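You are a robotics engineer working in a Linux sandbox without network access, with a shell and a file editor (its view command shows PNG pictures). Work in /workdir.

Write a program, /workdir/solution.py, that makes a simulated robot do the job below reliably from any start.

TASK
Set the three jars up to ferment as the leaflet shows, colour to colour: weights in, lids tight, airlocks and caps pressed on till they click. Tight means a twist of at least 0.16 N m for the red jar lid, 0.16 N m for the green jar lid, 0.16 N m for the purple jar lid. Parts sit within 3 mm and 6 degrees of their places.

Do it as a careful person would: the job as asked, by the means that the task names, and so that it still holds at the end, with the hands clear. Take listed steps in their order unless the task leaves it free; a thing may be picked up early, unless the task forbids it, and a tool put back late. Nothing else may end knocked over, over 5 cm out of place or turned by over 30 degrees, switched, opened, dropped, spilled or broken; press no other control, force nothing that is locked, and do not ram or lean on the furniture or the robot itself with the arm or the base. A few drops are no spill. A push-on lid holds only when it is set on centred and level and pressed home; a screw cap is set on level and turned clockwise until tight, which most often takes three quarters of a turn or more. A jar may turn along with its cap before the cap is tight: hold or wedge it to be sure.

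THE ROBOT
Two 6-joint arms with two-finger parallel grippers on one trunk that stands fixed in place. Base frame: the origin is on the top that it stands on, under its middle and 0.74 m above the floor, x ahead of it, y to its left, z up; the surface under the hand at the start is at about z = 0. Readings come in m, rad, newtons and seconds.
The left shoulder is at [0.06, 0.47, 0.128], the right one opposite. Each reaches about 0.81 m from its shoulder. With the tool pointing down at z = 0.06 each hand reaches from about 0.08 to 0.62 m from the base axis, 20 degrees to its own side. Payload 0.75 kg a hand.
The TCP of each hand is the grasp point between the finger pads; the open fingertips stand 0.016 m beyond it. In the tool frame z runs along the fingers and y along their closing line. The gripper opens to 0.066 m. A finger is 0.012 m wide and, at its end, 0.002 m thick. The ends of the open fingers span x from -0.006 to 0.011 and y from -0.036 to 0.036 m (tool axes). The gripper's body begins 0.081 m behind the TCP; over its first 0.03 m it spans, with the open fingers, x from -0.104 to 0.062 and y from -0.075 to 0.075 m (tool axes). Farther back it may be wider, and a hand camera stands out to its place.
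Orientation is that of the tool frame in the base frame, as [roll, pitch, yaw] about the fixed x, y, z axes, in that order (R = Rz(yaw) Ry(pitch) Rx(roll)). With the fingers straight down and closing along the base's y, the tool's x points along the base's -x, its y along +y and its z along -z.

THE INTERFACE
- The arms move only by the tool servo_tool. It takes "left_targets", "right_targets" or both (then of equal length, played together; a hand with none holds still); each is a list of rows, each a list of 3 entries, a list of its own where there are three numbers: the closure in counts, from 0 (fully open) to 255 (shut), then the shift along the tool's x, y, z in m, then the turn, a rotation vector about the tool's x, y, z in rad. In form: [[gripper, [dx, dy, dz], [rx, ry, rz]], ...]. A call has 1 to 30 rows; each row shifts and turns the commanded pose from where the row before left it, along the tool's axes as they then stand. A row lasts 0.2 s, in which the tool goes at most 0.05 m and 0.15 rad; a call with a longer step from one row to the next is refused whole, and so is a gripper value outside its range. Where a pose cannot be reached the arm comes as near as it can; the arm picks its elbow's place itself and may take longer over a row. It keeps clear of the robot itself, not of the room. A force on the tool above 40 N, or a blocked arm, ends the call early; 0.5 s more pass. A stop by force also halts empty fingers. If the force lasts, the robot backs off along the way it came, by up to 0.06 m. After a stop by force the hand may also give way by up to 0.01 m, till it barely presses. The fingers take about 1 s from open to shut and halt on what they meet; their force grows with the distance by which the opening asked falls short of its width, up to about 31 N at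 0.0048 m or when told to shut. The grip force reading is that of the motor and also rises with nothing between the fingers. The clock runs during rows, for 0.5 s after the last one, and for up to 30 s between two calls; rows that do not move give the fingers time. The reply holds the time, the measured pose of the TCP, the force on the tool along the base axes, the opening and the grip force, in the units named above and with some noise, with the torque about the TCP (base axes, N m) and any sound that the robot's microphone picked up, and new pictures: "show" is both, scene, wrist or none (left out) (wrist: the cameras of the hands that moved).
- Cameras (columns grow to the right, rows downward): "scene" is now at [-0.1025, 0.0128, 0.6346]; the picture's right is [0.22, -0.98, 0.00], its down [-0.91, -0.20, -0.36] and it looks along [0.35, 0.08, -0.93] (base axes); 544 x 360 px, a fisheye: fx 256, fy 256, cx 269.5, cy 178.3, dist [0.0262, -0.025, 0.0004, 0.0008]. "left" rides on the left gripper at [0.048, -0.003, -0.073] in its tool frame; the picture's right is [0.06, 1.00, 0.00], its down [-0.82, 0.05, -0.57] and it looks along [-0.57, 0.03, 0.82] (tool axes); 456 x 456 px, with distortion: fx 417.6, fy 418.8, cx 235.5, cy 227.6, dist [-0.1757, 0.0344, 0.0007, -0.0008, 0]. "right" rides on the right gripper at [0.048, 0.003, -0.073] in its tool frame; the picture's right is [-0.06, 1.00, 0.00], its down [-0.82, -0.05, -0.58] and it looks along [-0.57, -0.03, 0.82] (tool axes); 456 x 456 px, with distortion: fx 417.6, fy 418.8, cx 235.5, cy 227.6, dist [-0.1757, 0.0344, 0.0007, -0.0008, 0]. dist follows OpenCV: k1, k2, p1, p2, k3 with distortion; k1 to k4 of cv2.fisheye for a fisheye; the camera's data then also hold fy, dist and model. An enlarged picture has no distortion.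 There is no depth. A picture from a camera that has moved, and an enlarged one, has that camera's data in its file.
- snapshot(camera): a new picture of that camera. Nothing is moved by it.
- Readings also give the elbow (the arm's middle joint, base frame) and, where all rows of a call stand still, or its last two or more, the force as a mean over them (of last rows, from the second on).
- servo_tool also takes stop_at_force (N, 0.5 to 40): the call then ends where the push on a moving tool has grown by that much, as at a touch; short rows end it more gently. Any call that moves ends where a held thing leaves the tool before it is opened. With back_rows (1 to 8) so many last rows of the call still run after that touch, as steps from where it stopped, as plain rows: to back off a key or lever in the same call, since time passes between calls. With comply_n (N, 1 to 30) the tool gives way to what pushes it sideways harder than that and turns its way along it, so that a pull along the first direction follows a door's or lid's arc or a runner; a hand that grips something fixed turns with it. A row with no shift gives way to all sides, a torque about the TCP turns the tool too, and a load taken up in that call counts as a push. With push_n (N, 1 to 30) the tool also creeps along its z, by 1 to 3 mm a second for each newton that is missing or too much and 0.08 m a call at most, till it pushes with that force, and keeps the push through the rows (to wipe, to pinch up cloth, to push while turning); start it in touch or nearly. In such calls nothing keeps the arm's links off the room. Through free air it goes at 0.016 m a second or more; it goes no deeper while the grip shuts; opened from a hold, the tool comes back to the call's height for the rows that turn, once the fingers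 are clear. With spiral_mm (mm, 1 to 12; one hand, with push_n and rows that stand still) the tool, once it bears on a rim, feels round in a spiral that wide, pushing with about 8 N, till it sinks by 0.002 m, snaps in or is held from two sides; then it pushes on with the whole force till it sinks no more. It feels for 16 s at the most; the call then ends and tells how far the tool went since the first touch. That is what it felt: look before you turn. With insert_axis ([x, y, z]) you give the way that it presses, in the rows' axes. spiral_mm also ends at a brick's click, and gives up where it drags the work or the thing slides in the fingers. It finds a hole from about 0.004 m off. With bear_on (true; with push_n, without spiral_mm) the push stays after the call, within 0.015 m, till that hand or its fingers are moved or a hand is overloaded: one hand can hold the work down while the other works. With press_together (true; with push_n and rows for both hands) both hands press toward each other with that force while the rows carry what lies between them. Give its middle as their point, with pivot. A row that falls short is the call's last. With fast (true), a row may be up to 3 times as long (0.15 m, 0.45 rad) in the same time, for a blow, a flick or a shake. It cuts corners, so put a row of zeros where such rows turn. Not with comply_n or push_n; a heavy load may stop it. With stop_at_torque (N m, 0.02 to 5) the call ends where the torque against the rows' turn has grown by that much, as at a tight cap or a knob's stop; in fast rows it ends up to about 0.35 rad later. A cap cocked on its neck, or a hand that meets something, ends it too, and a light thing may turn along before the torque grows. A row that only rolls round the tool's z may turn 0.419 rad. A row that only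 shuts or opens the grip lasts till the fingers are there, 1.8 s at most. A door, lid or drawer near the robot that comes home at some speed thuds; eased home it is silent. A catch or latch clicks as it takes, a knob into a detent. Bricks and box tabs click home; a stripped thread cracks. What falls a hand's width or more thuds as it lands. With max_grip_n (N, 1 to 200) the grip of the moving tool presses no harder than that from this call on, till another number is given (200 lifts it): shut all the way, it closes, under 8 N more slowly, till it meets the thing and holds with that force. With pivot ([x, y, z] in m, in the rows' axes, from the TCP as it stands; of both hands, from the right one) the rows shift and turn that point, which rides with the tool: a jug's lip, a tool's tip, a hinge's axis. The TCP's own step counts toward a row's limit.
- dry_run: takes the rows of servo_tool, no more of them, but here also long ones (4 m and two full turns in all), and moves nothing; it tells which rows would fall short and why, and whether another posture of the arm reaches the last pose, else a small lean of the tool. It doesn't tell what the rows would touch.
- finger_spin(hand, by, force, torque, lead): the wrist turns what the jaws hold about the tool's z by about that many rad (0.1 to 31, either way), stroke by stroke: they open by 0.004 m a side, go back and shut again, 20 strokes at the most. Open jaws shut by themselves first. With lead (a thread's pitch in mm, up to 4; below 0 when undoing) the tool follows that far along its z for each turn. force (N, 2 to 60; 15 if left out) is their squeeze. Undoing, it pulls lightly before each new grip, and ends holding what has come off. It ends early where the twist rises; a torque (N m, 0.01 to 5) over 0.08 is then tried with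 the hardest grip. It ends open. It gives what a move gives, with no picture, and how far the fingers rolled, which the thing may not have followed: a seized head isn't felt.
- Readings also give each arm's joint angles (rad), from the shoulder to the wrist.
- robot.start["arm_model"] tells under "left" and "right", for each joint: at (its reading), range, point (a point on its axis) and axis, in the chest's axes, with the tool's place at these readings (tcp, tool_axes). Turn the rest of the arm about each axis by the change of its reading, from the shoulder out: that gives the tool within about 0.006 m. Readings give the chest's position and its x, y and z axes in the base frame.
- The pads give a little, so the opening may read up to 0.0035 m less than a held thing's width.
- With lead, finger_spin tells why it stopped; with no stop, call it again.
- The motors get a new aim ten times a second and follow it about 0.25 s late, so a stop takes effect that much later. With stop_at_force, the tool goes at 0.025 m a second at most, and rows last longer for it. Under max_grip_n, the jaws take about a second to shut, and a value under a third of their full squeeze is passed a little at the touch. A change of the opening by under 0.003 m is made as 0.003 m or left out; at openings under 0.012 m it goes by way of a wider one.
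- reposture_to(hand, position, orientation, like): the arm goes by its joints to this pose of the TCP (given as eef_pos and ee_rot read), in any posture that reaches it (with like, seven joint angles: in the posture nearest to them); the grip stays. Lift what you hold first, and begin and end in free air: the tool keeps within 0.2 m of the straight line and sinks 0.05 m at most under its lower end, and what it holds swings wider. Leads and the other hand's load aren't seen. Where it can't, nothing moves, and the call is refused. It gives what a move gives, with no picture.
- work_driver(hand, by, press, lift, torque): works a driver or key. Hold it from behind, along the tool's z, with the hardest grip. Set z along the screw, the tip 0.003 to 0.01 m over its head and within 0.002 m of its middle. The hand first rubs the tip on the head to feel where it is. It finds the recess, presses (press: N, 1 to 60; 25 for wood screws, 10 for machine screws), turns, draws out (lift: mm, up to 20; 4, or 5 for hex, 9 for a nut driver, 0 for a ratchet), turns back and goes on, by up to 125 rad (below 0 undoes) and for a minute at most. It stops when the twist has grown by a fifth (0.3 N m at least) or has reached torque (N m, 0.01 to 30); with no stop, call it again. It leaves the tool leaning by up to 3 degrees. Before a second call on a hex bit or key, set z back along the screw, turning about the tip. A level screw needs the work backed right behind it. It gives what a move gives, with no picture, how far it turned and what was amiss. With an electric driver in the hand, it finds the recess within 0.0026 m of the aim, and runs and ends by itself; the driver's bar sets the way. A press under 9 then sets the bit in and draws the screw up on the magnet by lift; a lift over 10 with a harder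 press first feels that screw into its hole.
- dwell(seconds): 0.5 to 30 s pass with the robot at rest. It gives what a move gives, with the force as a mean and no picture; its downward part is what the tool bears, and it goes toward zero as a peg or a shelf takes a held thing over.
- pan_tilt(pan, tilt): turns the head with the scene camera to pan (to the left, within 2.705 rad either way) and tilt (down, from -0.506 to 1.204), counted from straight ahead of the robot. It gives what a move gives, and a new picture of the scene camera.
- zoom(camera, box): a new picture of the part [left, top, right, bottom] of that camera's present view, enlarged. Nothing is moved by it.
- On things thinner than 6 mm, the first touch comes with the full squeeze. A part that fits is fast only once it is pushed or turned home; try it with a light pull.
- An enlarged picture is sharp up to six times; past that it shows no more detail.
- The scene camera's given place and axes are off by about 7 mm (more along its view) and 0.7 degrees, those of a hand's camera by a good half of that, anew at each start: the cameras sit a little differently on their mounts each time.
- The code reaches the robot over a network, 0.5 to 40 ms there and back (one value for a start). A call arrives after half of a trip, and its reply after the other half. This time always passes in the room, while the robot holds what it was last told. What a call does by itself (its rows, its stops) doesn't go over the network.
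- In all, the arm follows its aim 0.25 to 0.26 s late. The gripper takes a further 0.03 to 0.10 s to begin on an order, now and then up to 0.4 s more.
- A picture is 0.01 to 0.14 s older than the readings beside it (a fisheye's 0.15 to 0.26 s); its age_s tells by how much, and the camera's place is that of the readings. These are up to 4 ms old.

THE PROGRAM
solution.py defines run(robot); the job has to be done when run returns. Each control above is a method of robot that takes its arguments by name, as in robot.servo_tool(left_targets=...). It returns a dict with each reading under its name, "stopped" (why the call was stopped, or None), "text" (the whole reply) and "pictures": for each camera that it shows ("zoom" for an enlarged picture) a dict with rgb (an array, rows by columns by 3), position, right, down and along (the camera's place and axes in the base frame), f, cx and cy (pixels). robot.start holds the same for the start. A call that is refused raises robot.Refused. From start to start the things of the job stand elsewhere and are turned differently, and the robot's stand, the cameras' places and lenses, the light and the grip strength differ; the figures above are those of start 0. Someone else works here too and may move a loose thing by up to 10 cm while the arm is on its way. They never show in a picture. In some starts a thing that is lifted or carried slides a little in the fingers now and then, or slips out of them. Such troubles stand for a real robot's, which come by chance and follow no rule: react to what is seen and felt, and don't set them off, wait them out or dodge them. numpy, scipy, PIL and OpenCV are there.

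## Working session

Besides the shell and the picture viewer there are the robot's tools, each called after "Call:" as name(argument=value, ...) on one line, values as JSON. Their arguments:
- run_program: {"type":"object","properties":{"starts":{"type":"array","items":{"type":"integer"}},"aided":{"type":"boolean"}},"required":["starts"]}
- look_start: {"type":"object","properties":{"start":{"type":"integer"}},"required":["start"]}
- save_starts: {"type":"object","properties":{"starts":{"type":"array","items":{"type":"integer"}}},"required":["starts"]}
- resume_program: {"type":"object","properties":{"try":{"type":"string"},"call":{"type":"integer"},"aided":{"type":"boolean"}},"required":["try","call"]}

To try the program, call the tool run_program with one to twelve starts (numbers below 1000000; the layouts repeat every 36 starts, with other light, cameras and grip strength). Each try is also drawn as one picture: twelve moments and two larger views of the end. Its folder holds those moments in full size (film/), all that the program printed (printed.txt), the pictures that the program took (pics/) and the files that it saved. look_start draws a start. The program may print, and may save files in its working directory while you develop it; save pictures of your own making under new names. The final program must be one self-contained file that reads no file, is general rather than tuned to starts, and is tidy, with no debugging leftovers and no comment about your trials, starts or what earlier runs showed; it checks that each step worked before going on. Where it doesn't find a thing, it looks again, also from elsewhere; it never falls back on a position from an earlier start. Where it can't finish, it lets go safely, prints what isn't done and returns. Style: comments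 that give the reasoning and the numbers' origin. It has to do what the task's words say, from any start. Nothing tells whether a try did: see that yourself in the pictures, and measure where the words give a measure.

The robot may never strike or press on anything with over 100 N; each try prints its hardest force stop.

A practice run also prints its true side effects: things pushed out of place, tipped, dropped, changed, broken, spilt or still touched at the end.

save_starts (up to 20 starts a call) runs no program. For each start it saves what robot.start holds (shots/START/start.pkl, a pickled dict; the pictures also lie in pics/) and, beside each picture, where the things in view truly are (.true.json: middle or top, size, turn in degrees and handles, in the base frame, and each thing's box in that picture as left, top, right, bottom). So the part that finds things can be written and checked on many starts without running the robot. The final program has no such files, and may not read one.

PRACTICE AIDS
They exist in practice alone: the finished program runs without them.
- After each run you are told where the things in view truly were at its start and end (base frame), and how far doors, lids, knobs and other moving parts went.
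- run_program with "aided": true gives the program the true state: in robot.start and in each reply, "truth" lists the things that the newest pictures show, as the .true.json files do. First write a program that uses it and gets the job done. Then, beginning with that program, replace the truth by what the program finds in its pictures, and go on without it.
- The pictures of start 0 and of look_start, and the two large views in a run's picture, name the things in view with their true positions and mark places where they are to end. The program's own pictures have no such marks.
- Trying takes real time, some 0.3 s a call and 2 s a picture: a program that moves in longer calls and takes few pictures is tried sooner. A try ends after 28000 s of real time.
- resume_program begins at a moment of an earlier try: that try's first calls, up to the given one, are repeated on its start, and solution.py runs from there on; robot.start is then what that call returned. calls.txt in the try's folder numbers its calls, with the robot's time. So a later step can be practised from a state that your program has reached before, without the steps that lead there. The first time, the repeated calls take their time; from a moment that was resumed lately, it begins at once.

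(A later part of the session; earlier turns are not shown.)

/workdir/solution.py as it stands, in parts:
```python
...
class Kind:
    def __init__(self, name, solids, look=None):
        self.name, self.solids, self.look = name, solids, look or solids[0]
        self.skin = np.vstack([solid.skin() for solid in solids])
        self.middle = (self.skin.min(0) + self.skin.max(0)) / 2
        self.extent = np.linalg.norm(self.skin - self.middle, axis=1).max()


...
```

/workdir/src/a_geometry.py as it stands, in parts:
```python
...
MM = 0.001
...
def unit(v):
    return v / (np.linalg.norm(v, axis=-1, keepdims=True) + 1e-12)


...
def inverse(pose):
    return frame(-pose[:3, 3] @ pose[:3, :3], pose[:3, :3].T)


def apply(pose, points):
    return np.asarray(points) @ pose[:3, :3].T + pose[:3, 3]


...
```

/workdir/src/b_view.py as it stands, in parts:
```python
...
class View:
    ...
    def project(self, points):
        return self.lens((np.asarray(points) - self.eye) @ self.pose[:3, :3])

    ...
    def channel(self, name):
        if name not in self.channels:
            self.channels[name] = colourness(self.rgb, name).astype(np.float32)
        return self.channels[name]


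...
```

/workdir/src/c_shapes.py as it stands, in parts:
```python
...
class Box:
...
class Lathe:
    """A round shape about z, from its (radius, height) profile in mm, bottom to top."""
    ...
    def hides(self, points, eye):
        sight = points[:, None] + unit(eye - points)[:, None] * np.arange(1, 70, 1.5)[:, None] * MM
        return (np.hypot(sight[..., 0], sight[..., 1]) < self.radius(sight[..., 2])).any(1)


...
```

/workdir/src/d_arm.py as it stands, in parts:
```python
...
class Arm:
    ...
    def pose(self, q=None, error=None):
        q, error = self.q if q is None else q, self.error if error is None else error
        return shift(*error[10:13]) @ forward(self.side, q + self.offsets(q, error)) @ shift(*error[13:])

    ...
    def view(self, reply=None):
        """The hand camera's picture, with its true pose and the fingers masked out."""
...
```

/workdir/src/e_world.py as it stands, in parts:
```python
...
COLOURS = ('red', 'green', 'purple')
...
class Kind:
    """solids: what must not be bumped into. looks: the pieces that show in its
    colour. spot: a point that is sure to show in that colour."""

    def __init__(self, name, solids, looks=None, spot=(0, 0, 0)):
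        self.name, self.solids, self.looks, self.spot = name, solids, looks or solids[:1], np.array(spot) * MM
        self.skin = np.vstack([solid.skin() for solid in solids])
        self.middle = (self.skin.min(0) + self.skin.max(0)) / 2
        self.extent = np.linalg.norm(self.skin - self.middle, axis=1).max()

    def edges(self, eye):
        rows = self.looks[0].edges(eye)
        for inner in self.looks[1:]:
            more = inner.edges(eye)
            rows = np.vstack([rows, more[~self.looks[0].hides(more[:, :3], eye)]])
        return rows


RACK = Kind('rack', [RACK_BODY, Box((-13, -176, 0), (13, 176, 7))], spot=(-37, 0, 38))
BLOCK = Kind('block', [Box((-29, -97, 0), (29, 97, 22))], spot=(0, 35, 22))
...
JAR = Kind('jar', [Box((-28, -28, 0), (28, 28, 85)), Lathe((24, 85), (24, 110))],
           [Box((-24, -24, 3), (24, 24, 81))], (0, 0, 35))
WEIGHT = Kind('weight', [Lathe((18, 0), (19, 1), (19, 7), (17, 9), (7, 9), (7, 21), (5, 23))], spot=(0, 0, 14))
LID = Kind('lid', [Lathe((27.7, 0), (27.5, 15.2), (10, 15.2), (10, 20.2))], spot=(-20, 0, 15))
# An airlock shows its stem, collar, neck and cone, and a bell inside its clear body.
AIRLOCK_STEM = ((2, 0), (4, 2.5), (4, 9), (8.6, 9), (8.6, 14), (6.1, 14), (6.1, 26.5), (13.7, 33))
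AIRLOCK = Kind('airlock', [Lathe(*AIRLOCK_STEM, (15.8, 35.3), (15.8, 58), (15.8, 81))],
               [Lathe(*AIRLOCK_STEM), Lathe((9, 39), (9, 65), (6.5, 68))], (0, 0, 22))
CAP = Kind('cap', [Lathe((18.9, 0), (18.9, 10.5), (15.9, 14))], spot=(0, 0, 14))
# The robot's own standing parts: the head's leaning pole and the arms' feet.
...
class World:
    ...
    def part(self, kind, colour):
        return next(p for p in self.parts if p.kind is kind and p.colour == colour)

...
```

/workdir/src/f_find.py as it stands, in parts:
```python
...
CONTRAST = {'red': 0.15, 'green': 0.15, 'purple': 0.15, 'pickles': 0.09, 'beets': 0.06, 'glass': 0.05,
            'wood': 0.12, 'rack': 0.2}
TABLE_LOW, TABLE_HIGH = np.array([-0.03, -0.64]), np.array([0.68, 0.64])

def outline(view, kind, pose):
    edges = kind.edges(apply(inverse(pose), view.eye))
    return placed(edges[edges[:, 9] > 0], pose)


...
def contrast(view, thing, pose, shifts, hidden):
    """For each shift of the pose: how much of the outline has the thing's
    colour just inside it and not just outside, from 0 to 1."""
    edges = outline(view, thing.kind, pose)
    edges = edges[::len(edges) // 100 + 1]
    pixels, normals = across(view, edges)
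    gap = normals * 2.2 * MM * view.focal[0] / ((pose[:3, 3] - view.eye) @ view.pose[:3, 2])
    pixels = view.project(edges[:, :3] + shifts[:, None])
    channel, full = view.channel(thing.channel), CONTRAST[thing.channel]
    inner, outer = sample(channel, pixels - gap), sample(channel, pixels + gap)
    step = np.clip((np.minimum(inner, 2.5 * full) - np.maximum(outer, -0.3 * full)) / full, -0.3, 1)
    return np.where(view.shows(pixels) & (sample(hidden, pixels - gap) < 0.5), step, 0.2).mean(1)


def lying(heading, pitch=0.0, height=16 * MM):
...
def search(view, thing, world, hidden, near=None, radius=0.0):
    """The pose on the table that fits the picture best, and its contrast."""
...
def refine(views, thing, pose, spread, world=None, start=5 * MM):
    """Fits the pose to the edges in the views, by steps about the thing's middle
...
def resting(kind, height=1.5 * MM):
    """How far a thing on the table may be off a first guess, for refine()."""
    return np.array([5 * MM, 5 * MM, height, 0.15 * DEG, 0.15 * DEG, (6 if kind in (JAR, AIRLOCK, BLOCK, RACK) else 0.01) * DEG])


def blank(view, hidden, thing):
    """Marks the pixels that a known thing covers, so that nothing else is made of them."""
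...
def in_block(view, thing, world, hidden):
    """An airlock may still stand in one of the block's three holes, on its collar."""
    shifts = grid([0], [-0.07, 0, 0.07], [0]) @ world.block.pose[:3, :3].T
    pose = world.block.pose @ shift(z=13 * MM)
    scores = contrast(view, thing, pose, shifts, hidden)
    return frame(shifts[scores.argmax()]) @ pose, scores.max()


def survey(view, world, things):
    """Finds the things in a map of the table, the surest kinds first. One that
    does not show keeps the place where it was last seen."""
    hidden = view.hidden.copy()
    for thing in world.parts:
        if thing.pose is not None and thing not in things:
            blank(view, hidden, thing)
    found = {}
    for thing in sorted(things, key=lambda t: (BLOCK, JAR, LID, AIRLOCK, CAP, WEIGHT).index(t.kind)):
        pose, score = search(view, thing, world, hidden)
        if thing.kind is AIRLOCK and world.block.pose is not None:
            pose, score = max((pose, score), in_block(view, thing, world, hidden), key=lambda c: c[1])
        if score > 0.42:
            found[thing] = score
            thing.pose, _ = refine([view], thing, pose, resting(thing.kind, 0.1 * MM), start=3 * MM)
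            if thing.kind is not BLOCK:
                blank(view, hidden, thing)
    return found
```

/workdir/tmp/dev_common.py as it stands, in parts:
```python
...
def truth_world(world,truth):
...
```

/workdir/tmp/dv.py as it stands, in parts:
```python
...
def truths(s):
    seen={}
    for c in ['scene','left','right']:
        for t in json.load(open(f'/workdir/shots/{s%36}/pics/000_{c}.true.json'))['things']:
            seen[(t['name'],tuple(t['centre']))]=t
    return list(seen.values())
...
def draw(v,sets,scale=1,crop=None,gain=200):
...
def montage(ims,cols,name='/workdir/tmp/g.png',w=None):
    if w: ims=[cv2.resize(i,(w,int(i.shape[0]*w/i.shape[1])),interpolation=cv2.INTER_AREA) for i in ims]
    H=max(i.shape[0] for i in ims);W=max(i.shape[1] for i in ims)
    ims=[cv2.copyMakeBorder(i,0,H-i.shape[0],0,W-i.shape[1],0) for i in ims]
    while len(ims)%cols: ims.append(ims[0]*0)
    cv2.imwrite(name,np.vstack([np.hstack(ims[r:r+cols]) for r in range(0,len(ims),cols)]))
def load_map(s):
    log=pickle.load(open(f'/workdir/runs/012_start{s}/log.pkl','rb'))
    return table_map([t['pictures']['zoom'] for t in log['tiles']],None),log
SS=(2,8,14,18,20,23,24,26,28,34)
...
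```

```bash
cd /workdir && cat tmp/dv.py tmp/dev_common.py tmp/fake.py tmp/exp1.py tmp/an14.py
```

```text
import pickle,json,glob,sys,time
for _f in sorted(glob.glob('/workdir/src/[a-y]_*.py')): exec(compile(open(_f).read(),_f,'exec'))
np.set_printoptions(precision=3,suppress=True,linewidth=200)
def truths(s):
    seen={}
    for c in ['scene','left','right']:
        for t in json.load(open(f'/workdir/shots/{s%36}/pics/000_{c}.true.json'))['things']:
            seen[(t['name'],tuple(t['centre']))]=t
    return list(seen.values())
def img8(v,gain=200): return np.clip(v.rgb*gain,0,255).astype(np.uint8)[...,::-1].copy()
def draw(v,sets,scale=1,crop=None,gain=200):
    im=img8(v,gain); o=np.zeros(2)
    if crop is not None:
        c=np.maximum(np.array(crop,int),0); im=im[c[1]:c[3],c[0]:c[2]]; o=c[:2]
    im=cv2.resize(im,None,fx=scale,fy=scale,interpolation=cv2.INTER_CUBIC if scale>1 else cv2.INTER_AREA)
    for uv,col in sets:
        for p in uv:
            if np.all(np.abs(p)<5000): cv2.circle(im,tuple(np.round(((p-o+0.5)*scale-0.5)*4).astype(int)),4,col,-1,cv2.LINE_AA,2)
    return im
def montage(ims,cols,name='/workdir/tmp/g.png',w=None):
    if w: ims=[cv2.resize(i,(w,int(i.shape[0]*w/i.shape[1])),interpolation=cv2.INTER_AREA) for i in ims]
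    H=max(i.shape[0] for i in ims);W=max(i.shape[1] for i in ims)
    ims=[cv2.copyMakeBorder(i,0,H-i.shape[0],0,W-i.shape[1],0) for i in ims]
    while len(ims)%cols: ims.append(ims[0]*0)
    cv2.imwrite(name,np.vstack([np.hstack(ims[r:r+cols]) for r in range(0,len(ims),cols)]))
def load_map(s):
    log=pickle.load(open(f'/workdir/runs/012_start{s}/log.pkl','rb'))
    return table_map([t['pictures']['zoom'] for t in log['tiles']],None),log
SS=(2,8,14,18,20,23,24,26,28,34)
def mkview(d):
    v=View.__new__(View); v.__dict__.update(d); v.rgb=v.rgb.astype(np.float32); v.hidden=v.hidden.astype(np.float32); v.channels={}; return v


import pickle,time
np.set_printoptions(precision=1,suppress=True,linewidth=200)
def tile_boxes(view):
    pts=np.array([[0.0,0.62,0],[0.0,-0.62,0],[0.0,0,0],[0.64,0.62,0.11],[0.64,-0.62,0.03],[0.64,0,0.11],[0.3,0.64,0.11],[0.3,-0.64,0.03]])
    uv=view.project(pts); lo,hi=uv.min(0),uv.max(0)
    side=max((hi-lo)/[4,2])+8
    return [[int(u),int(v),int(u+side),int(v+side)] for v in np.linspace(lo[1]-2,hi[1]+2-side,2) for u in np.linspace(lo[0]-2,hi[0]+2-side,4)]
def truth_world(world,truth):
    names={'jar of peppers':(JAR,'red'),'jar of pickles':(JAR,'green'),'jar of beets':(JAR,'purple')}
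    for c in COLOURS: names.update({c+' jar lid':(LID,c),c+' airlock':(AIRLOCK,c),c+' airlock cap':(CAP,c)})
    W=[p for p in world.parts if p.kind is WEIGHT]
    for t in truth:
        c=np.array(t['centre']); T=frame(c*[1,1,0])@turn_z(t['yaw']*DEG)
        if t['name'] in names: world.part(*names[t['name']]).pose=T
        elif t['name']=='glass weight' and W: W.pop().pose=T
        elif t['name']=='airlock block': world.block.pose=T@turn_z(np.pi/2)
        elif t['name']=='leaflet': world.leaflet.pose=T@turn_z(np.pi/2)@shift(-0.0965)@turn_y(LEAFLET_LEAN)
LAGS=[]
_ll=Arm.learn_lag
def _learn(self,start,goal,way):
    LAGS.append((self.side,start,goal,way,self.command.copy(),self.q.copy(),self.load)); _ll(self,start,goal,way)
Arm.learn_lag=_learn
# offline kinematic stand-in, to catch plain bugs in the planner
class Fake:
    class Refused(Exception): pass
    def __init__(s,start): s.start=start; s.T={h:read_pose(start,h) for h in SHOULDER}; s.w={h:0.066 for h in SHOULDER}; s.rows=0
    def reply(s):
        r=dict(s.start); r['stopped']=None; r['clock']=s.rows*0.2
        for h,T in s.T.items():
            q=backward(h,T); q=q*([-1,1,1,-1,1,-1] if h=='left' else 1)
            r[h+'_eef_pos']=T[:3,3]; r[h+'_ee_rot']=Rotation.from_matrix(T[:3,:3]).as_euler('xyz'); r[h+'_joint angles']=np.insert(q,2,0); r[h+'_width']=s.w[h]
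        return r
    def servo_tool(s,**k):
        for h in SHOULDER:
            for g,d,w in k.get(h+'_targets',[]):
                assert np.linalg.norm(d)<=0.05 and np.linalg.norm(w)<=0.15
                s.T[h]=s.T[h]@frame(d,rotation(w)); s.w[h]=0.066*(1-g/255); s.rows+=1
        s.rows+=2.5
        return s.reply()
    def reposture_to(s,hand,position,orientation): s.T[hand]=frame(position,Rotation.from_euler('xyz',orientation).as_matrix()); return s.reply()
    def snapshot(s,**k): return s.reply()
    pan_tilt=snapshot
RACKS={14:(0.35,0),18:(0.35,0.05),23:(0.35,-0.1),24:(0.35,0.1)}
def run(robot):
    world=World(); truth_world(world,robot.start['truth']); log={}
    lf=[t for t in robot.start['truth'] if t['name']=='leaflet'][0]
    world.rack.pose=shift(*{632:RACKS[14],578:RACKS[18],616:RACKS[23],649:RACKS[24]}[round(lf['centre'][0]*1000)])
    arms=[Arm(robot,s) for s in SHOULDER]
    for a in arms:
        a.anchor(); park(world,a)
    r=robot.pan_tilt(pan=0,tilt=1.1); truth_world(world,r['truth']+[t for t in robot.start['truth'] if t['name']=='leaflet']); log['truth']=r['truth']
    try:
      for a in arms:
        t=time.time(); res,views=calibrate(world,a); print(a.side,'res',res*10,'t',round(time.time()-t),a.reply['clock'])
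        print(a.error[:10]/DEG,a.error[10:]/MM,a.mount[:3]/MM,a.mount[3:]/DEG)
        log[a.side]=dict(views=[v.__dict__|{'channels':{},'rgb':v.rgb.astype(np.float16),'hidden':v.hidden.astype(np.uint8)} for v in views],error=a.error,mount=a.mount,looks=[])
        kinds=(JAR,WEIGHT) if a.side=='left' else (LID,AIRLOCK,CAP)
        for p in world.parts:
            if p.kind not in kinds or p.pose is None or (p.colour=='green' and p.kind in (LID,CAP)): continue
            top={JAR:0.13,AIRLOCK:0.085}.get(p.kind,0.06)
            c=[a.joints_for(frame(p.pose[:3,3]+[0,0,top])@turn_z(y)@turn_y(np.pi)@shift(0.02)) for y in np.arange(0,6.28,0.5)]
            c=[q for q in c if q is not None]
            if not c: continue
            cl=world.clearance(a,c,0.066,skip=[p]); q=c[np.argmax(np.minimum(cl,0.03)-0.001*np.abs(np.array(c)[:,5]))]
            if cl.max()<0.012: continue
            a.grip=0
            try: travel(world,a,q,show='wrist')
            except Trouble as e: print(p,e); continue
            v=a.view(a.reply); e1=difference(a.pose(q),a.pose()); a.settle(a.pose(q)); 
            print(p,e1[:3]/MM,difference(a.pose(q),a.pose())[:3]/MM)
            log[a.side]['looks'].append((str(p),p.pose,v.__dict__|{'channels':{},'rgb':v.rgb.astype(np.float16),'hidden':v.hidden.astype(np.uint8)}))
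        park(world,a)
    finally:
        log['lags']=LAGS; log['rack']=world.rack.pose; pickle.dump(log,open('log.pkl','wb'))
exec(open('/workdir/tmp/dv.py').read()); exec(open('/workdir/tmp/dev_common.py').read())
ims=[]
for s in ([int(a) for a in sys.argv[1:]] or SS):
    v,log=load_map(s); w=World(); t0=time.time()
    H=Head.__new__(Head); H.find_rack(v,w); w.leaflet.pose,ls=find_leaflet(v); t1=time.time()
    f=survey(v,w,[w.block]+w.parts); t2=time.time()
    T=World(); truth_world(T,truths(s)+log['scene']['truth']); off=w.rack.pose[:3,3]-np.round(w.rack.pose[:3,3]*20)/20
    out=[]
    for p,t in zip([w.block]+w.parts,[T.block]+T.parts):
        if p.pose is None: out.append(f'{p} MISSING'); continue
        c=[x for x in T.parts if x.kind is WEIGHT] if p.kind is WEIGHT else [t]
        e=min(np.linalg.norm((p.middle-off-x.pose[:3,3])[:2]) for x in c if x.pose is not None)
        out.append('%s%d/%d'%(p.kind.name[0],f[p]*100,e*1000))
    print(s,'%.0f+%.0fs'%(t1-t0,t2-t1),'leaf %.2f'%ls,(w.leaflet.pose[:2,3]-off[:2]-T.leaflet.pose[:2,3])*1000 if T.leaflet.pose is not None else '',' '.join(out))
    ims.append(draw(v,[(v.project(outline(v,p.kind,p.pose)[:,:3]),(0,255,255)) for p in w.fixed[:3]+w.parts if p.pose is not None],0.7,(150,150,1750,1100)))
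montage(ims[-4:],2,w=950)
```

View /workdir/start0/pics/000_scene.png

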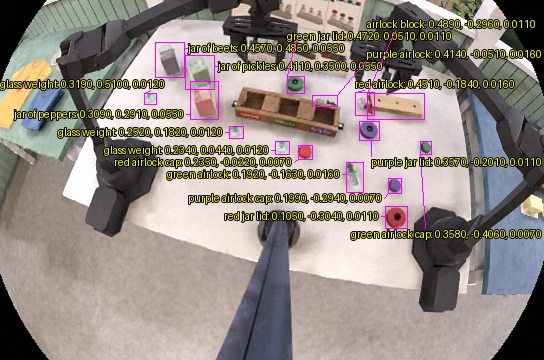

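```bash
cd /workdir && cat > tmp/an15.py <<'E'
exec(open('/workdir/tmp/dv.py').read()); exec(open('/workdir/tmp/dev_common.py').read())
ims=[]
for s in SS:
    v,log=load_map(s); T=World(); truth_world(T,truths(s)+log['scene']['truth'])
    for c in COLOURS:
        p=T.part(AIRLOCK,c)
        if p.pose is None: ims.append(np.zeros((180,180,3),np.uint8)); continue
        u=v.project(p.pose[:3,3]+[0,0,0.016]); 
        im=draw(v,[],1,(u[0]-90,u[1]-90,u[0]+90,u[1]+90)); cv2.putText(im,f'{s} {c}',(2,12),0,0.45,(0,0,255)); ims.append(im)
montage(ims,6,w=260)
E
python tmp/an15.py
```

```text
(no output)
```

View /workdir/tmp/g.png

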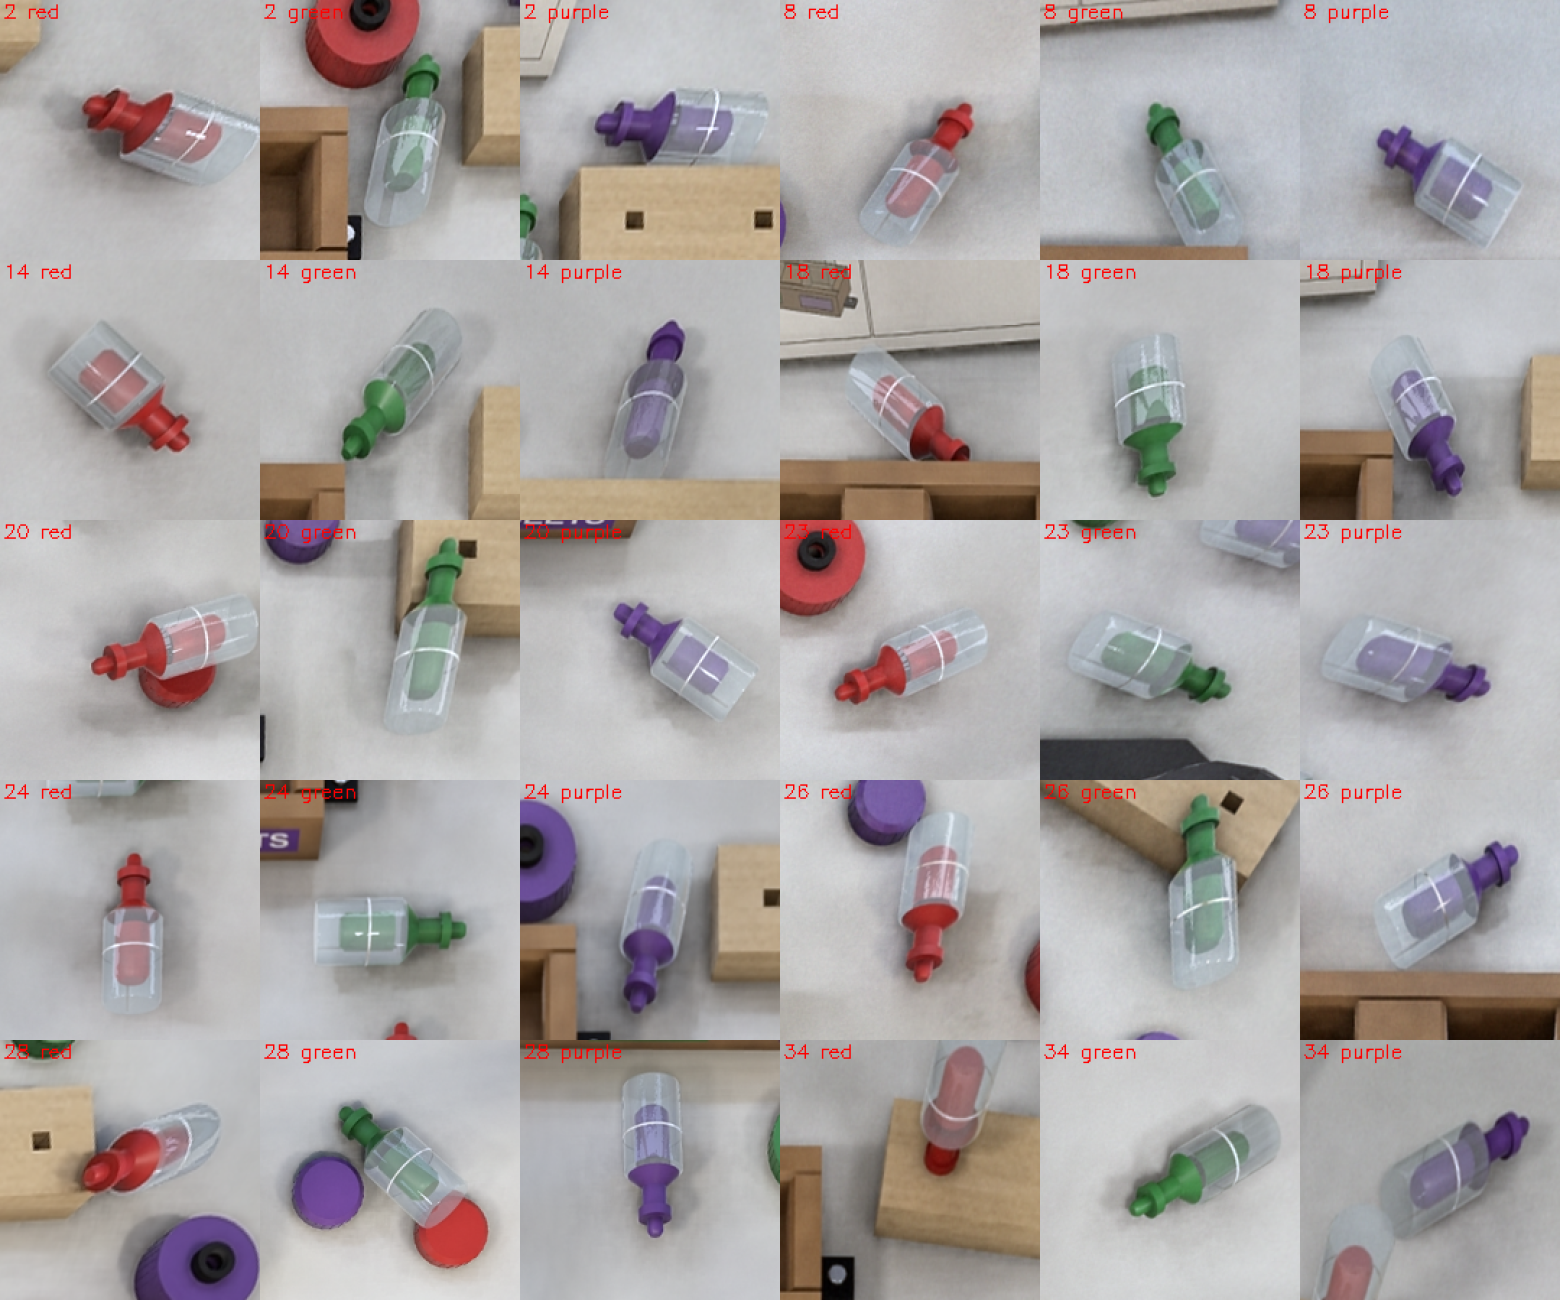

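```bash
cd /workdir && cat > tmp/an16.py <<'E'
exec(open('/workdir/tmp/dv.py').read())
for s in range(36):
    T=truths(s); names=[t['name'] for t in T]
    for t in T:
        n=t['name']
        z={'airlock':0.016,'cap':0.007,'lid':0.011,'weight':0.012}.get(n.split()[-1])
        if z and abs(t['centre'][2]-z)>0.0011: print(s,t)
    miss=[c+' '+k for c in COLOURS for k in ('airlock','airlock cap','jar lid') if c+' '+k not in names]
    if miss: print(s,'not in view',miss)
print(truths(0)[5])
E
python tmp/an16.py; sed -n 1,40p runs/013_start14/printed.txt; ls runs/013_start14
```

```text
4 {'name': 'green airlock', 'centre': [0.237, -0.217, 0.03], 'size': [0.032, 0.032, 0.081], 'yaw': 93.0, 'tilt': 90, 'foot_top_z': [0.011, 0.049], 'box': [198, -23, 226, -5]}
20 {'name': 'red airlock', 'centre': [0.126, -0.22, 0.03], 'size': [0.032, 0.032, 0.081], 'yaw': 115.0, 'tilt': 90, 'foot_top_z': [0.014, 0.046]}
20 {'name': 'green airlock', 'centre': [0.388, -0.252, 0.026], 'size': [0.032, 0.032, 0.081], 'yaw': -175.0, 'tilt': 107, 'foot_top_z': [-0.001, 0.054], 'box': [121, 105, 165, 211]}
24 not in view ['red jar lid']
26 {'name': 'green airlock', 'centre': [0.402, -0.277, 0.024], 'size': [0.032, 0.032, 0.081], 'yaw': 119.0, 'tilt': 104, 'foot_top_z': [-0.007, 0.055], 'box': [83, 94, 139, 193]}
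28 {'name': 'red airlock', 'centre': [0.353, -0.51, 0.025], 'size': [0.032, 0.032, 0.081], 'yaw': -117.0, 'tilt': 104, 'foot_top_z': [-0.005, 0.054], 'box': [82, -6, 194, 80]}
28 {'name': 'green airlock', 'centre': [0.053, -0.145, 0.019], 'size': [0.032, 0.032, 0.081], 'yaw': 14.0, 'tilt': 71, 'foot_top_z': [-0.012, 0.049]}
34 {'name': 'red airlock', 'centre': [0.401, -0.115, 0.054], 'size': [0.032, 0.032, 0.081], 'yaw': 162.0, 'tilt': 0, 'foot_top_z': [0.013, 0.094], 'box': [68, 111, 142, 198]}
{'name': 'glass weight', 'centre': [0.319, 0.51, 0.012], 'size': [0.038, 0.038, 0.024], 'yaw': 31.0, 'tilt': 0, 'foot_top_z': [0.0, 0.024]}
left res [1.3 0.6 1.1 1.8 3.2 1.4 2.  4.1] t 54 45.1
[-1.2  0.5  0.9  4.   1.2  0.7 -0.  -0.2 -0.3 -0. ] [ 5.3 -2.9  0.4 -0.5 -0.4 -0.2] [-0.1  5.2 -3.2] [-0.3  0.2 -0.3]
red jar [ 0.5 -0.  -0.3] [ 0.1 -0.2  0. ]
green jar [-0.2 -0.6 -1.1] [-0.2 -0.6 -1.1]
purple jar [ 0.2  0.2 -0.2] [ 0.2  0.2 -0.2]
glass weight [ 1.  -0.3 -0.1] [0.5 0.3 0.5]
glass weight [ 0.2 -0.5 -0.8] [ 0.2 -0.5 -0.8]
glass weight [-0.3 -1.2 -1. ] [ 0.4  0.2 -1.1]
right res [2.5 1.5 3.5 2.9 2.2 2.  3.1 1.9] t 67 124.6
[-1.4 -0.5 -0.3  4.8 -0.4 -0.8 -0.   0.1  0.  -0.1] [-1.1 -5.3 -1.4 -1.   0.   1.3] [ 3.7  2.6 -1.7] [-0.5 -0.1 -0.5]
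red lid [-0.9 -1.  -1.8] [0.  0.5 0. ]
purple lid [ 0.1 -2.6 -0.1] [-0.4  0.   0.1]
red airlock [0.9 0.9 0.2] [0.2 0.2 0.8]
green airlock [ 0.2 -0.1 -2.3] [ 0.  -0.  -0.1]
purple airlock [-0.6  0.2 -1.8] [-0.1  0.5  0.4]
red cap [-0.2 -0.2 -2.2] [-0.2  0.5  0. ]
purple cap [ 0.2  0.2 -0.6] [ 0.2  0.2 -0.6]
calls.txt
film
film.png
log.pkl
pics
printed.txt
solution.py
```

```bash
cd /workdir && python - <<'E'
exec(open('/workdir/tmp/dv.py').read())
for t in truths(4): print(t['name'],t['centre'])
ims=[cv2.resize(cv2.imread(f'shots/4/pics/000_{c}.png'),None,fx=k,fy=k,interpolation=cv2.INTER_CUBIC) for c,k in (('scene',2),('right',1.58))]
montage(ims,2)
E
```

```text
jar of peppers [0.279, 0.553, 0.055]
glass weight [0.185, 0.007, 0.012]
jar of pickles [0.177, 0.187, 0.055]
glass weight [0.296, 0.267, 0.012]
jar of beets [0.487, 0.264, 0.055]
glass weight [0.187, 0.356, 0.012]
red jar lid [0.13, -0.33, 0.011]
red airlock [0.419, -0.055, 0.016]
red airlock cap [0.226, -0.23, 0.007]
green jar lid [0.568, -0.393, 0.011]
green airlock [0.237, -0.217, 0.03]
green airlock cap [0.204, -0.366, 0.007]
purple jar lid [0.377, -0.498, 0.011]
purple airlock [0.159, -0.191, 0.016]
purple airlock cap [0.138, -0.076, 0.007]
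airlock block [0.42, -0.325, 0.011]
```

View /workdir/tmp/g.png

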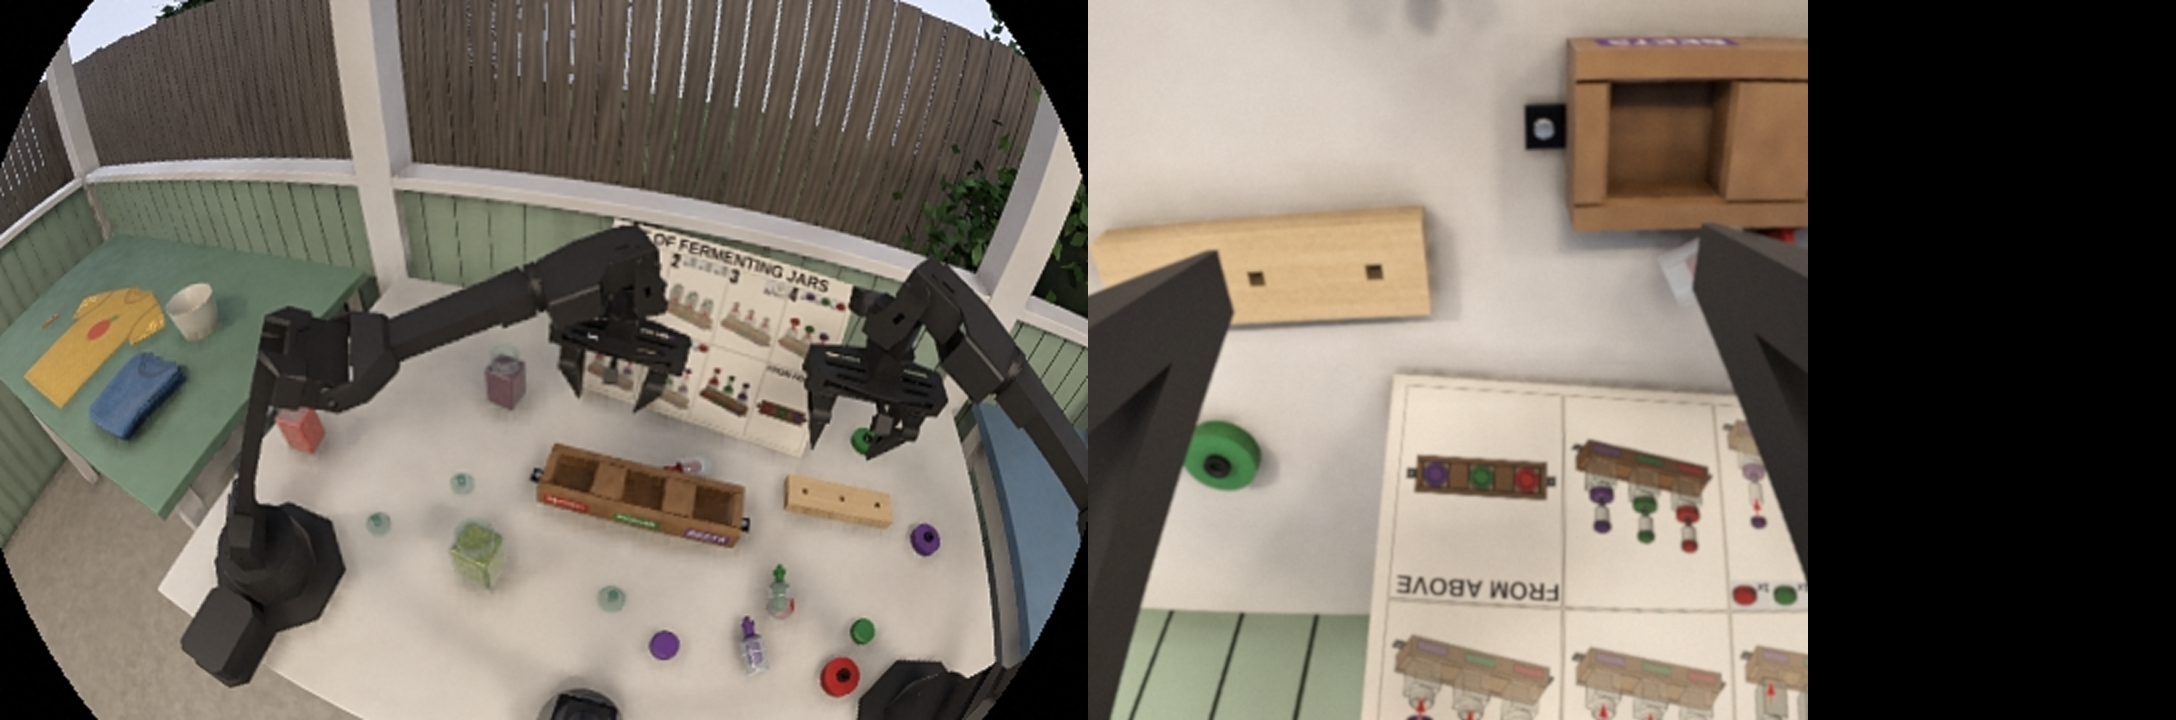

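```bash
cd /workdir && python - <<'E'
import re
p='src/f_find.py'; s=open(p).read()
s=s.replace("""    channel, full = view.channel(thing.channel), CONTRAST[thing.channel]
    inner, outer""","""    channel, full = view.channel(thing.channel), CONTRAST[thing.channel]
    if thing.kind is AIRLOCK:
        # What is seen through the clear body is pale.
        local = apply(inverse(pose), edges[:, :3] + 3 * MM * unit(view.eye - edges[:, :3]))
        full = np.where(AIRLOCK.solids[0].hides(local, apply(inverse(pose), view.eye)), 0.4 * full, full)
    inner, outer""")
open(p,'w').write(s)
p='tmp/an14.py'; s=open(p).read()
s=s.replace("        c=[x for","        if t.pose is None and p.kind is not WEIGHT: continue\n        c=[x for").replace("off=w.rack.pose[:3,3]-np.round(w.rack.pose[:3,3]*20)/20","off=w.rack.pose[:3,3]-np.round(w.rack.pose[:3,3]*20)/20")
open(p,'w').write(s)
E
python tmp/an14.py
```

```text
2 1+11s leaf 0.57  b100/1 j84/3 j79/2 j58/2 w93/3 w85/0 w80/3 l75/1 l75/1 l75/1 a87/1 a53/1 a75/1 c100/0 c100/0 c100/1
8 1+13s leaf 0.55  b98/53 j87/46 j78/47 j84/45 w95/48 w93/48 w75/48 l75/49 l75/48 l75/47 a78/48 green airlock MISSING a65/56 c100/48 c100/53 c100/47
14 1+11s leaf 0.52 [ 3.9 -4.9] b99/2 j92/3 j78/1 j76/4 w91/1 w90/4 w55/1 l75/0 l75/1 l75/1 a92/1 a90/2 a70/4 c75/1 c100/0 c100/0
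18 1+10s leaf 0.57 [ 1.  -7.3] j85/9 j89/6 j50/13 w88/5 w85/4 w77/3 l75/2 l75/1 l75/3 a76/1 a80/4 a81/3 c100/2 c100/11 c100/4
20 1+9s leaf 0.56  b79/2 j87/1 j81/5 j62/1 w87/2 w86/2 w83/2 l73/1 l75/2 l75/0 a75/8 a55/8 a86/1 red cap MISSING c100/2 c100/2
23 1+12s leaf 0.52 [ 5.2 -2.3] b100/0 j89/1 j78/1 j49/7 w84/0 w83/0 w71/0 l75/0 l73/1 l45/0 a80/0 a61/0 a59/0 c100/0 c100/0 c100/1
24 1+10s leaf 0.52 [ 1.  -5.2] b99/1 j86/1 j75/1 j70/0 w88/2 w86/1 w82/1 l75/2 l73/1 l75/1 a75/2 a82/2 a88/0 c100/3 c99/1 c100/2
26 1+9s leaf 0.56  b87/6 j75/1 j69/5 j64/5 w92/3 w86/1 w74/4 l75/3 l75/1 l74/1 a86/3 a49/4 purple airlock MISSING c100/3 c99/2 c95/4
28 1+11s leaf 0.52  b94/1 j98/2 j81/3 j65/5 w90/5 w82/3 w76/4 l73/2 l75/1 l73/3 a50/16 a54/2 a82/1 c76/1 c100/2 c100/1
34 1+11s leaf 0.58  b95/3 j90/5 j87/3 j64/5 w92/1 w89/2 w88/5 l75/6 l75/0 l73/1 a60/29 a94/1 a87/5 c100/2 c100/1 c100/2
```

```bash
cd /workdir && cat > tmp/an15.py <<'E'
exec(open('/workdir/tmp/dv.py').read()); exec(open('/workdir/tmp/dev_common.py').read())
ims=[]
for s,c in ((8,'green'),(26,'purple'),(2,'green'),(23,'purple'),(28,'green'),(34,'red')):
    v,log=load_map(s); T=World(); truth_world(T,truths(s)+log['scene']['truth'])
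    p=T.part(AIRLOCK,c); u=v.project(p.pose[:3,3]+[0,0,0.016]); w=World()
    pose,sc=search(v,p,w,v.hidden,p.pose[:3,3],0.05); print(s,c,sc)
    crop=(u[0]-80,u[1]-80,u[0]+80,u[1]+80)
    ims.append(draw(v,[(v.project(outline(v,p.kind,pose)[:,:3]),(0,255,255))],2.5,crop))
    v.rgb=np.repeat((v.channel(c)*4+0.3)[...,None],3,2); ims.append(draw(v,[],2.5,crop))
montage(ims,4)
E
python tmp/an15.py
```

```text
8 green 0.34792911460623144
26 purple 0.3539905052632093
2 green 0.5605028047601903
23 purple 0.6107194705161207
28 green 0.5073849177126595
34 red 0.5978743188739197
```

View /workdir/tmp/g.png

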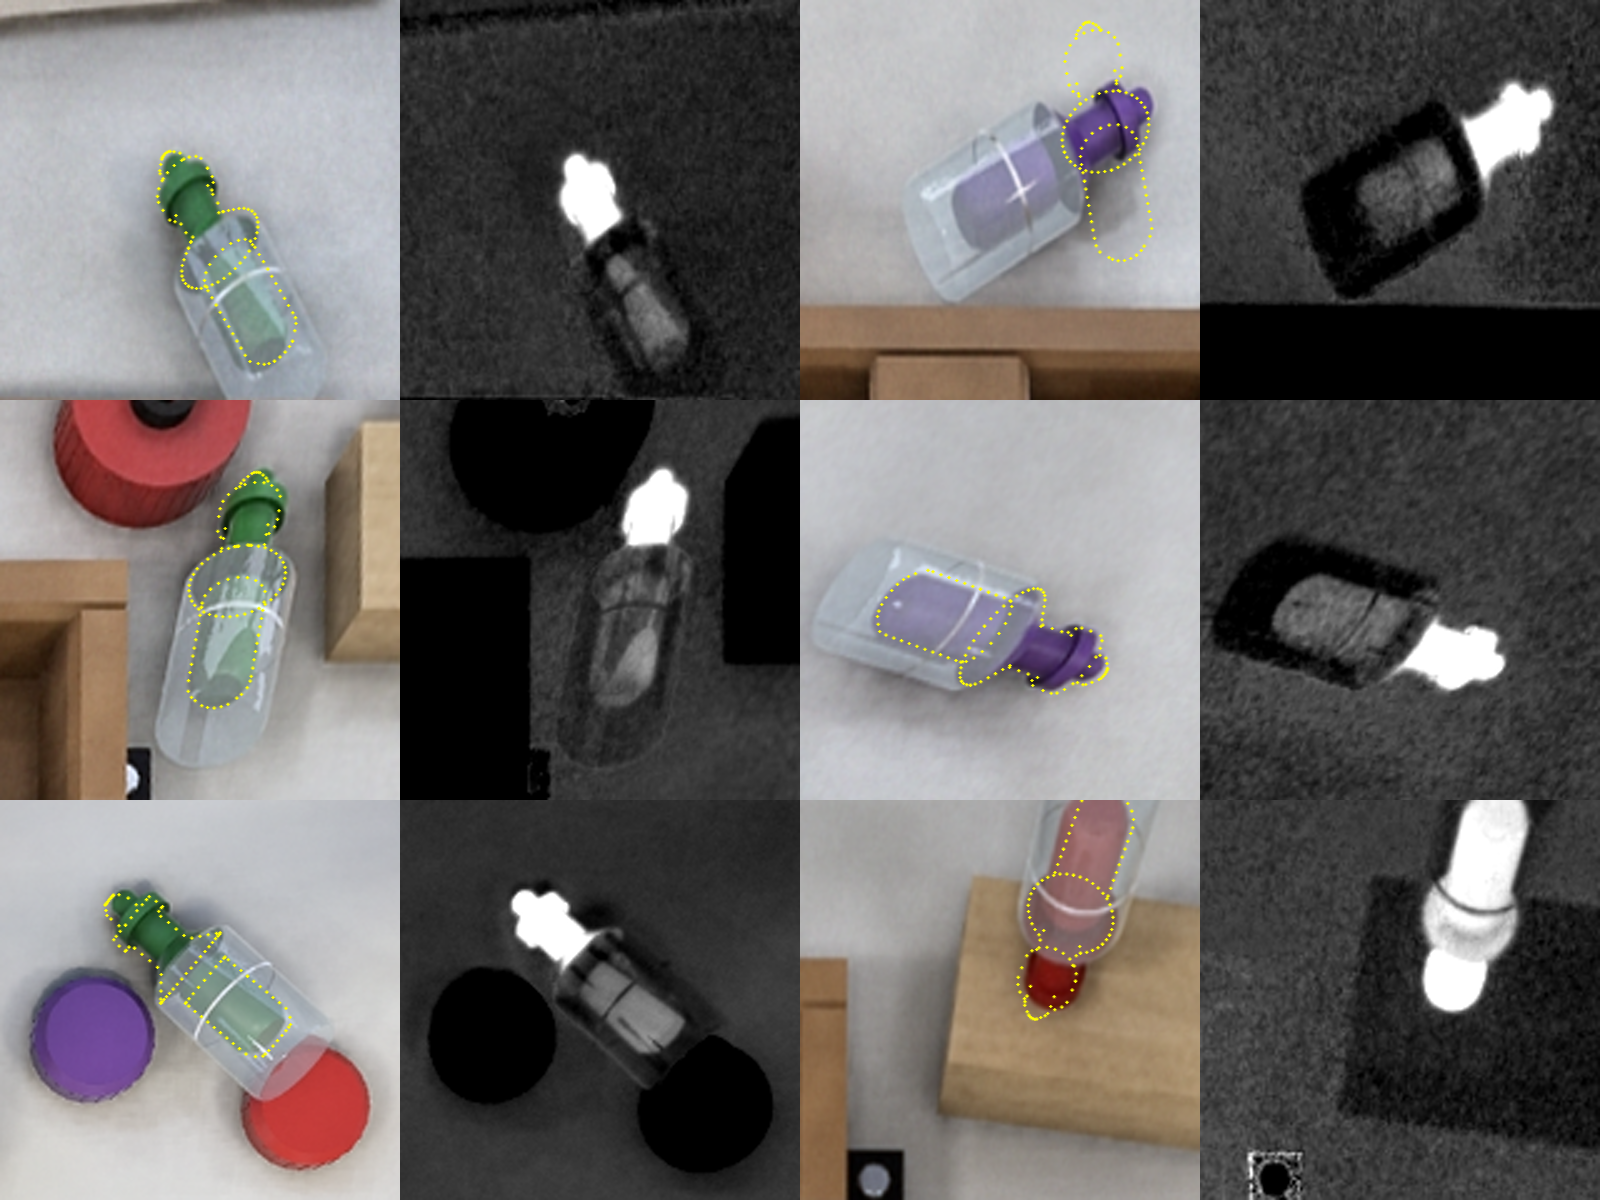

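```bash
cd /workdir && python - <<'E'
p='src/f_find.py'; s=open(p).read()
s=s.replace("""        # What is seen through the clear body is pale.
        local = apply(inverse(pose), edges[:, :3] + 3 * MM * unit(view.eye - edges[:, :3]))
        full = np.where(AIRLOCK.solids[0].hides(local, apply(inverse(pose), view.eye)), 0.4 * full, full)
""","""        # The bell is pale behind the clear body.
        full = np.where(apply(inverse(pose), edges[:, :3])[:, 2] > 36 * MM, 0.35 * full, full)
""")
open(p,'w').write(s)
p='src/e_world.py'; s=open(p).read()
s=s.replace("""        rows = self.looks[0].edges(eye)
        for inner in self.looks[1:]:
            more = inner.edges(eye)
            rows = np.vstack([rows, more[~self.looks[0].hides(more[:, :3], eye)]])
        return rows
""","""        rows = self.looks[0].edges(eye)
        if self is AIRLOCK:
            # The cone hides the bell, and has no colour itself when seen through the body.
            bell = AIRLOCK_BELL.edges(eye)
            rows = np.vstack([rows[~AIRLOCK_BODY.hides(rows[:, :3], eye)], bell[~self.looks[0].hides(bell[:, :3], eye)]])
        return rows
""")
s=s.replace("""AIRLOCK_STEM = ((2, 0), (4, 2.5), (4, 9), (8.6, 9), (8.6, 14), (6.1, 14), (6.1, 26.5), (13.7, 33))
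AIRLOCK = Kind('airlock', [Lathe(*AIRLOCK_STEM, (15.8, 35.3), (15.8, 58), (15.8, 81))],
               [Lathe(*AIRLOCK_STEM), Lathe((9, 39), (9, 65), (6.5, 68))], (0, 0, 22))
""","""AIRLOCK_STEM = Lathe((2, 0), (4, 2.5), (4, 9), (8.6, 9), (8.6, 14), (6.1, 14), (6.1, 26.5), (13.7, 33))
AIRLOCK_BODY = Lathe((13.7, 33.2), (15.8, 35.3), (15.8, 58), (15.8, 81))
AIRLOCK_BELL = Lathe((9, 39), (9, 65), (6.5, 68))
AIRLOCK = Kind('airlock', [AIRLOCK_STEM, AIRLOCK_BODY], spot=(0, 0, 17))
""")
s=s.replace("looks: the pieces that show in its\n    colour.","look: the piece that shows in its\n    colour.").replace("looks=None","look=None").replace("self.looks, self.spot = name, solids, looks or solids[:1]","self.look, self.spot = name, solids, look or solids[0]").replace("self.looks[0]","self.look").replace("[Box((-24, -24, 3), (24, 24, 81))]","Box((-24, -24, 3), (24, 24, 81))")
open(p,'w').write(s)
E
python tmp/an14.py | awk '{print}'
```

```text
2 1+12s leaf 0.57  b100/1 j84/3 j79/2 j58/2 w93/3 w85/0 w80/3 l75/1 l75/1 l75/1 a88/1 a65/1 a74/1 c100/0 c100/0 c100/1
8 1+14s leaf 0.55  b98/53 j87/46 j78/47 j84/45 w95/48 w93/48 w75/48 l75/49 l75/48 l75/47 a89/48 a54/550 a74/56 c100/48 c100/53 c100/47
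14 1+11s leaf 0.52 [ 3.9 -4.9] b99/2 j92/3 j78/1 j76/4 w91/1 w90/4 w55/1 l75/0 l75/1 l75/1 a86/1 a94/2 a68/4 c75/1 c100/0 c100/0
18 1+9s leaf 0.57 [ 1.  -7.3] j85/9 j89/6 j50/13 w88/5 w85/4 w77/3 l75/2 l75/1 l75/3 a75/1 a75/4 a82/3 c100/2 c100/11 c100/4
20 1+9s leaf 0.56  b79/2 j87/1 j81/5 j62/1 w87/2 w86/2 w83/2 l73/1 l75/2 l75/0 a68/8 a68/8 a80/1 red cap MISSING c100/2 c100/2
23 1+11s leaf 0.52 [ 5.2 -2.3] b100/0 j89/1 j78/1 j49/7 w84/0 w83/0 w71/0 l75/0 l73/1 l45/0 a84/0 a72/0 a78/0 c100/0 c100/0 c100/1
24 1+9s leaf 0.52 [ 1.  -5.2] b99/1 j86/1 j75/1 j70/0 w88/2 w86/1 w82/1 l75/2 l73/1 l75/1 a87/3 a85/2 a87/0 c100/3 c99/1 c100/2
26 1+8s leaf 0.56  b87/6 j75/1 j69/5 j64/5 w92/3 w86/1 w74/4 l75/3 l75/1 l74/1 a89/3 a59/4 a49/2 c100/3 c99/2 c95/4
28 1+12s leaf 0.52  b94/1 j98/2 j81/3 j65/5 w90/5 w82/3 w76/4 l73/2 l75/1 l73/3 a47/16 a54/2 a82/1 c76/1 c100/2 c100/1
34 1+9s leaf 0.58  b95/3 j90/5 j87/3 j64/5 w92/1 w89/2 w88/5 l75/6 l75/0 l73/1 a61/2 a94/1 a87/4 c100/2 c100/1 c100/2
```

```bash
cd /workdir && python - <<'E'
p='src/f_find.py'; s=open(p).read()
old=s[s.index("    found = {}\n    for thing in sorted("):]
new='''    found = {}
    things = sorted(things, key=lambda t: (BLOCK, JAR, LID, CAP, AIRLOCK, WEIGHT).index(t.kind))
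    for sure in (True, False):
        for thing in (t for t in things if t not in found):
            pose, score = search(view, thing, world, hidden)
            if thing.kind is AIRLOCK and world.block.pose is not None:
                pose, score = max((pose, score), in_block(view, thing, world, hidden), key=lambda c: c[1])
            if score > (thing.kind.sure if sure else 0.42) and (sure or thing.kind is not CAP or score > 0.6):
                found[thing] = score
                thing.pose, _ = refine([view], thing, pose, resting(thing.kind, 0.1 * MM), start=3 * MM)
                if thing.kind is not BLOCK:
                    blank(view, hidden, thing)
    return found
'''
new=new.replace("(thing.kind.sure if sure else 0.42) and (sure or thing.kind is not CAP or score > 0.6)","(SURE.get(thing.kind, 0) if sure else 0) + SEEN")
s=s.replace(old,new)
s=s.replace("TABLE_LOW, TABLE_HIGH =","""# The contrast at which a thing counts as seen. Lids and caps can pass for each
# other and for an airlock's stem, so at first they are taken only with more.
SEEN, SURE = 0.42, {LID: 0.3, CAP: 0.35}
TABLE_LOW, TABLE_HIGH =""")
open(p,'w').write(s)
p='src/e_world.py'; s=open(p).read()
s=s.replace("""        return rows

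""","""        if self is LID:
            # The grommet is black.
            rows[rows[:, 2] > 15.5 * MM, 9] = 0
        return rows

""",1)
open(p,'w').write(s)
E
python tmp/an14.py 8 20 23 26 28
```

```text
8 1+15s leaf 0.55  b98/53 j87/46 j78/47 j84/45 w95/48 w93/48 w75/48 l100/49 l100/48 l100/47 a89/48 a54/550 a74/56 c100/48 c100/53 c100/47
20 1+7s leaf 0.56  b79/2 j87/1 j81/5 j62/1 w87/2 w86/2 w83/2 l100/1 l99/2 l100/0 a68/8 a68/8 a80/1 red cap MISSING c100/2 c100/2
23 1+10s leaf 0.52 [ 5.2 -2.3] b100/0 j89/1 j78/1 j49/7 w84/0 w83/0 w71/0 l100/0 l100/1 l62/0 a84/0 a72/0 a78/0 c100/0 c100/0 c100/1
26 1+6s leaf 0.56  b87/6 j75/1 j69/5 j64/5 w92/3 w86/1 w74/4 l100/3 l100/1 l98/1 a89/3 a59/4 a49/2 c100/3 c99/2 c99/4
28 1+10s leaf 0.52  b94/1 j98/2 j81/3 j65/5 w90/5 w82/3 w76/4 l100/2 l100/1 l100/3 a47/16 a54/2 a82/1 c95/1 c100/2 c100/1
```

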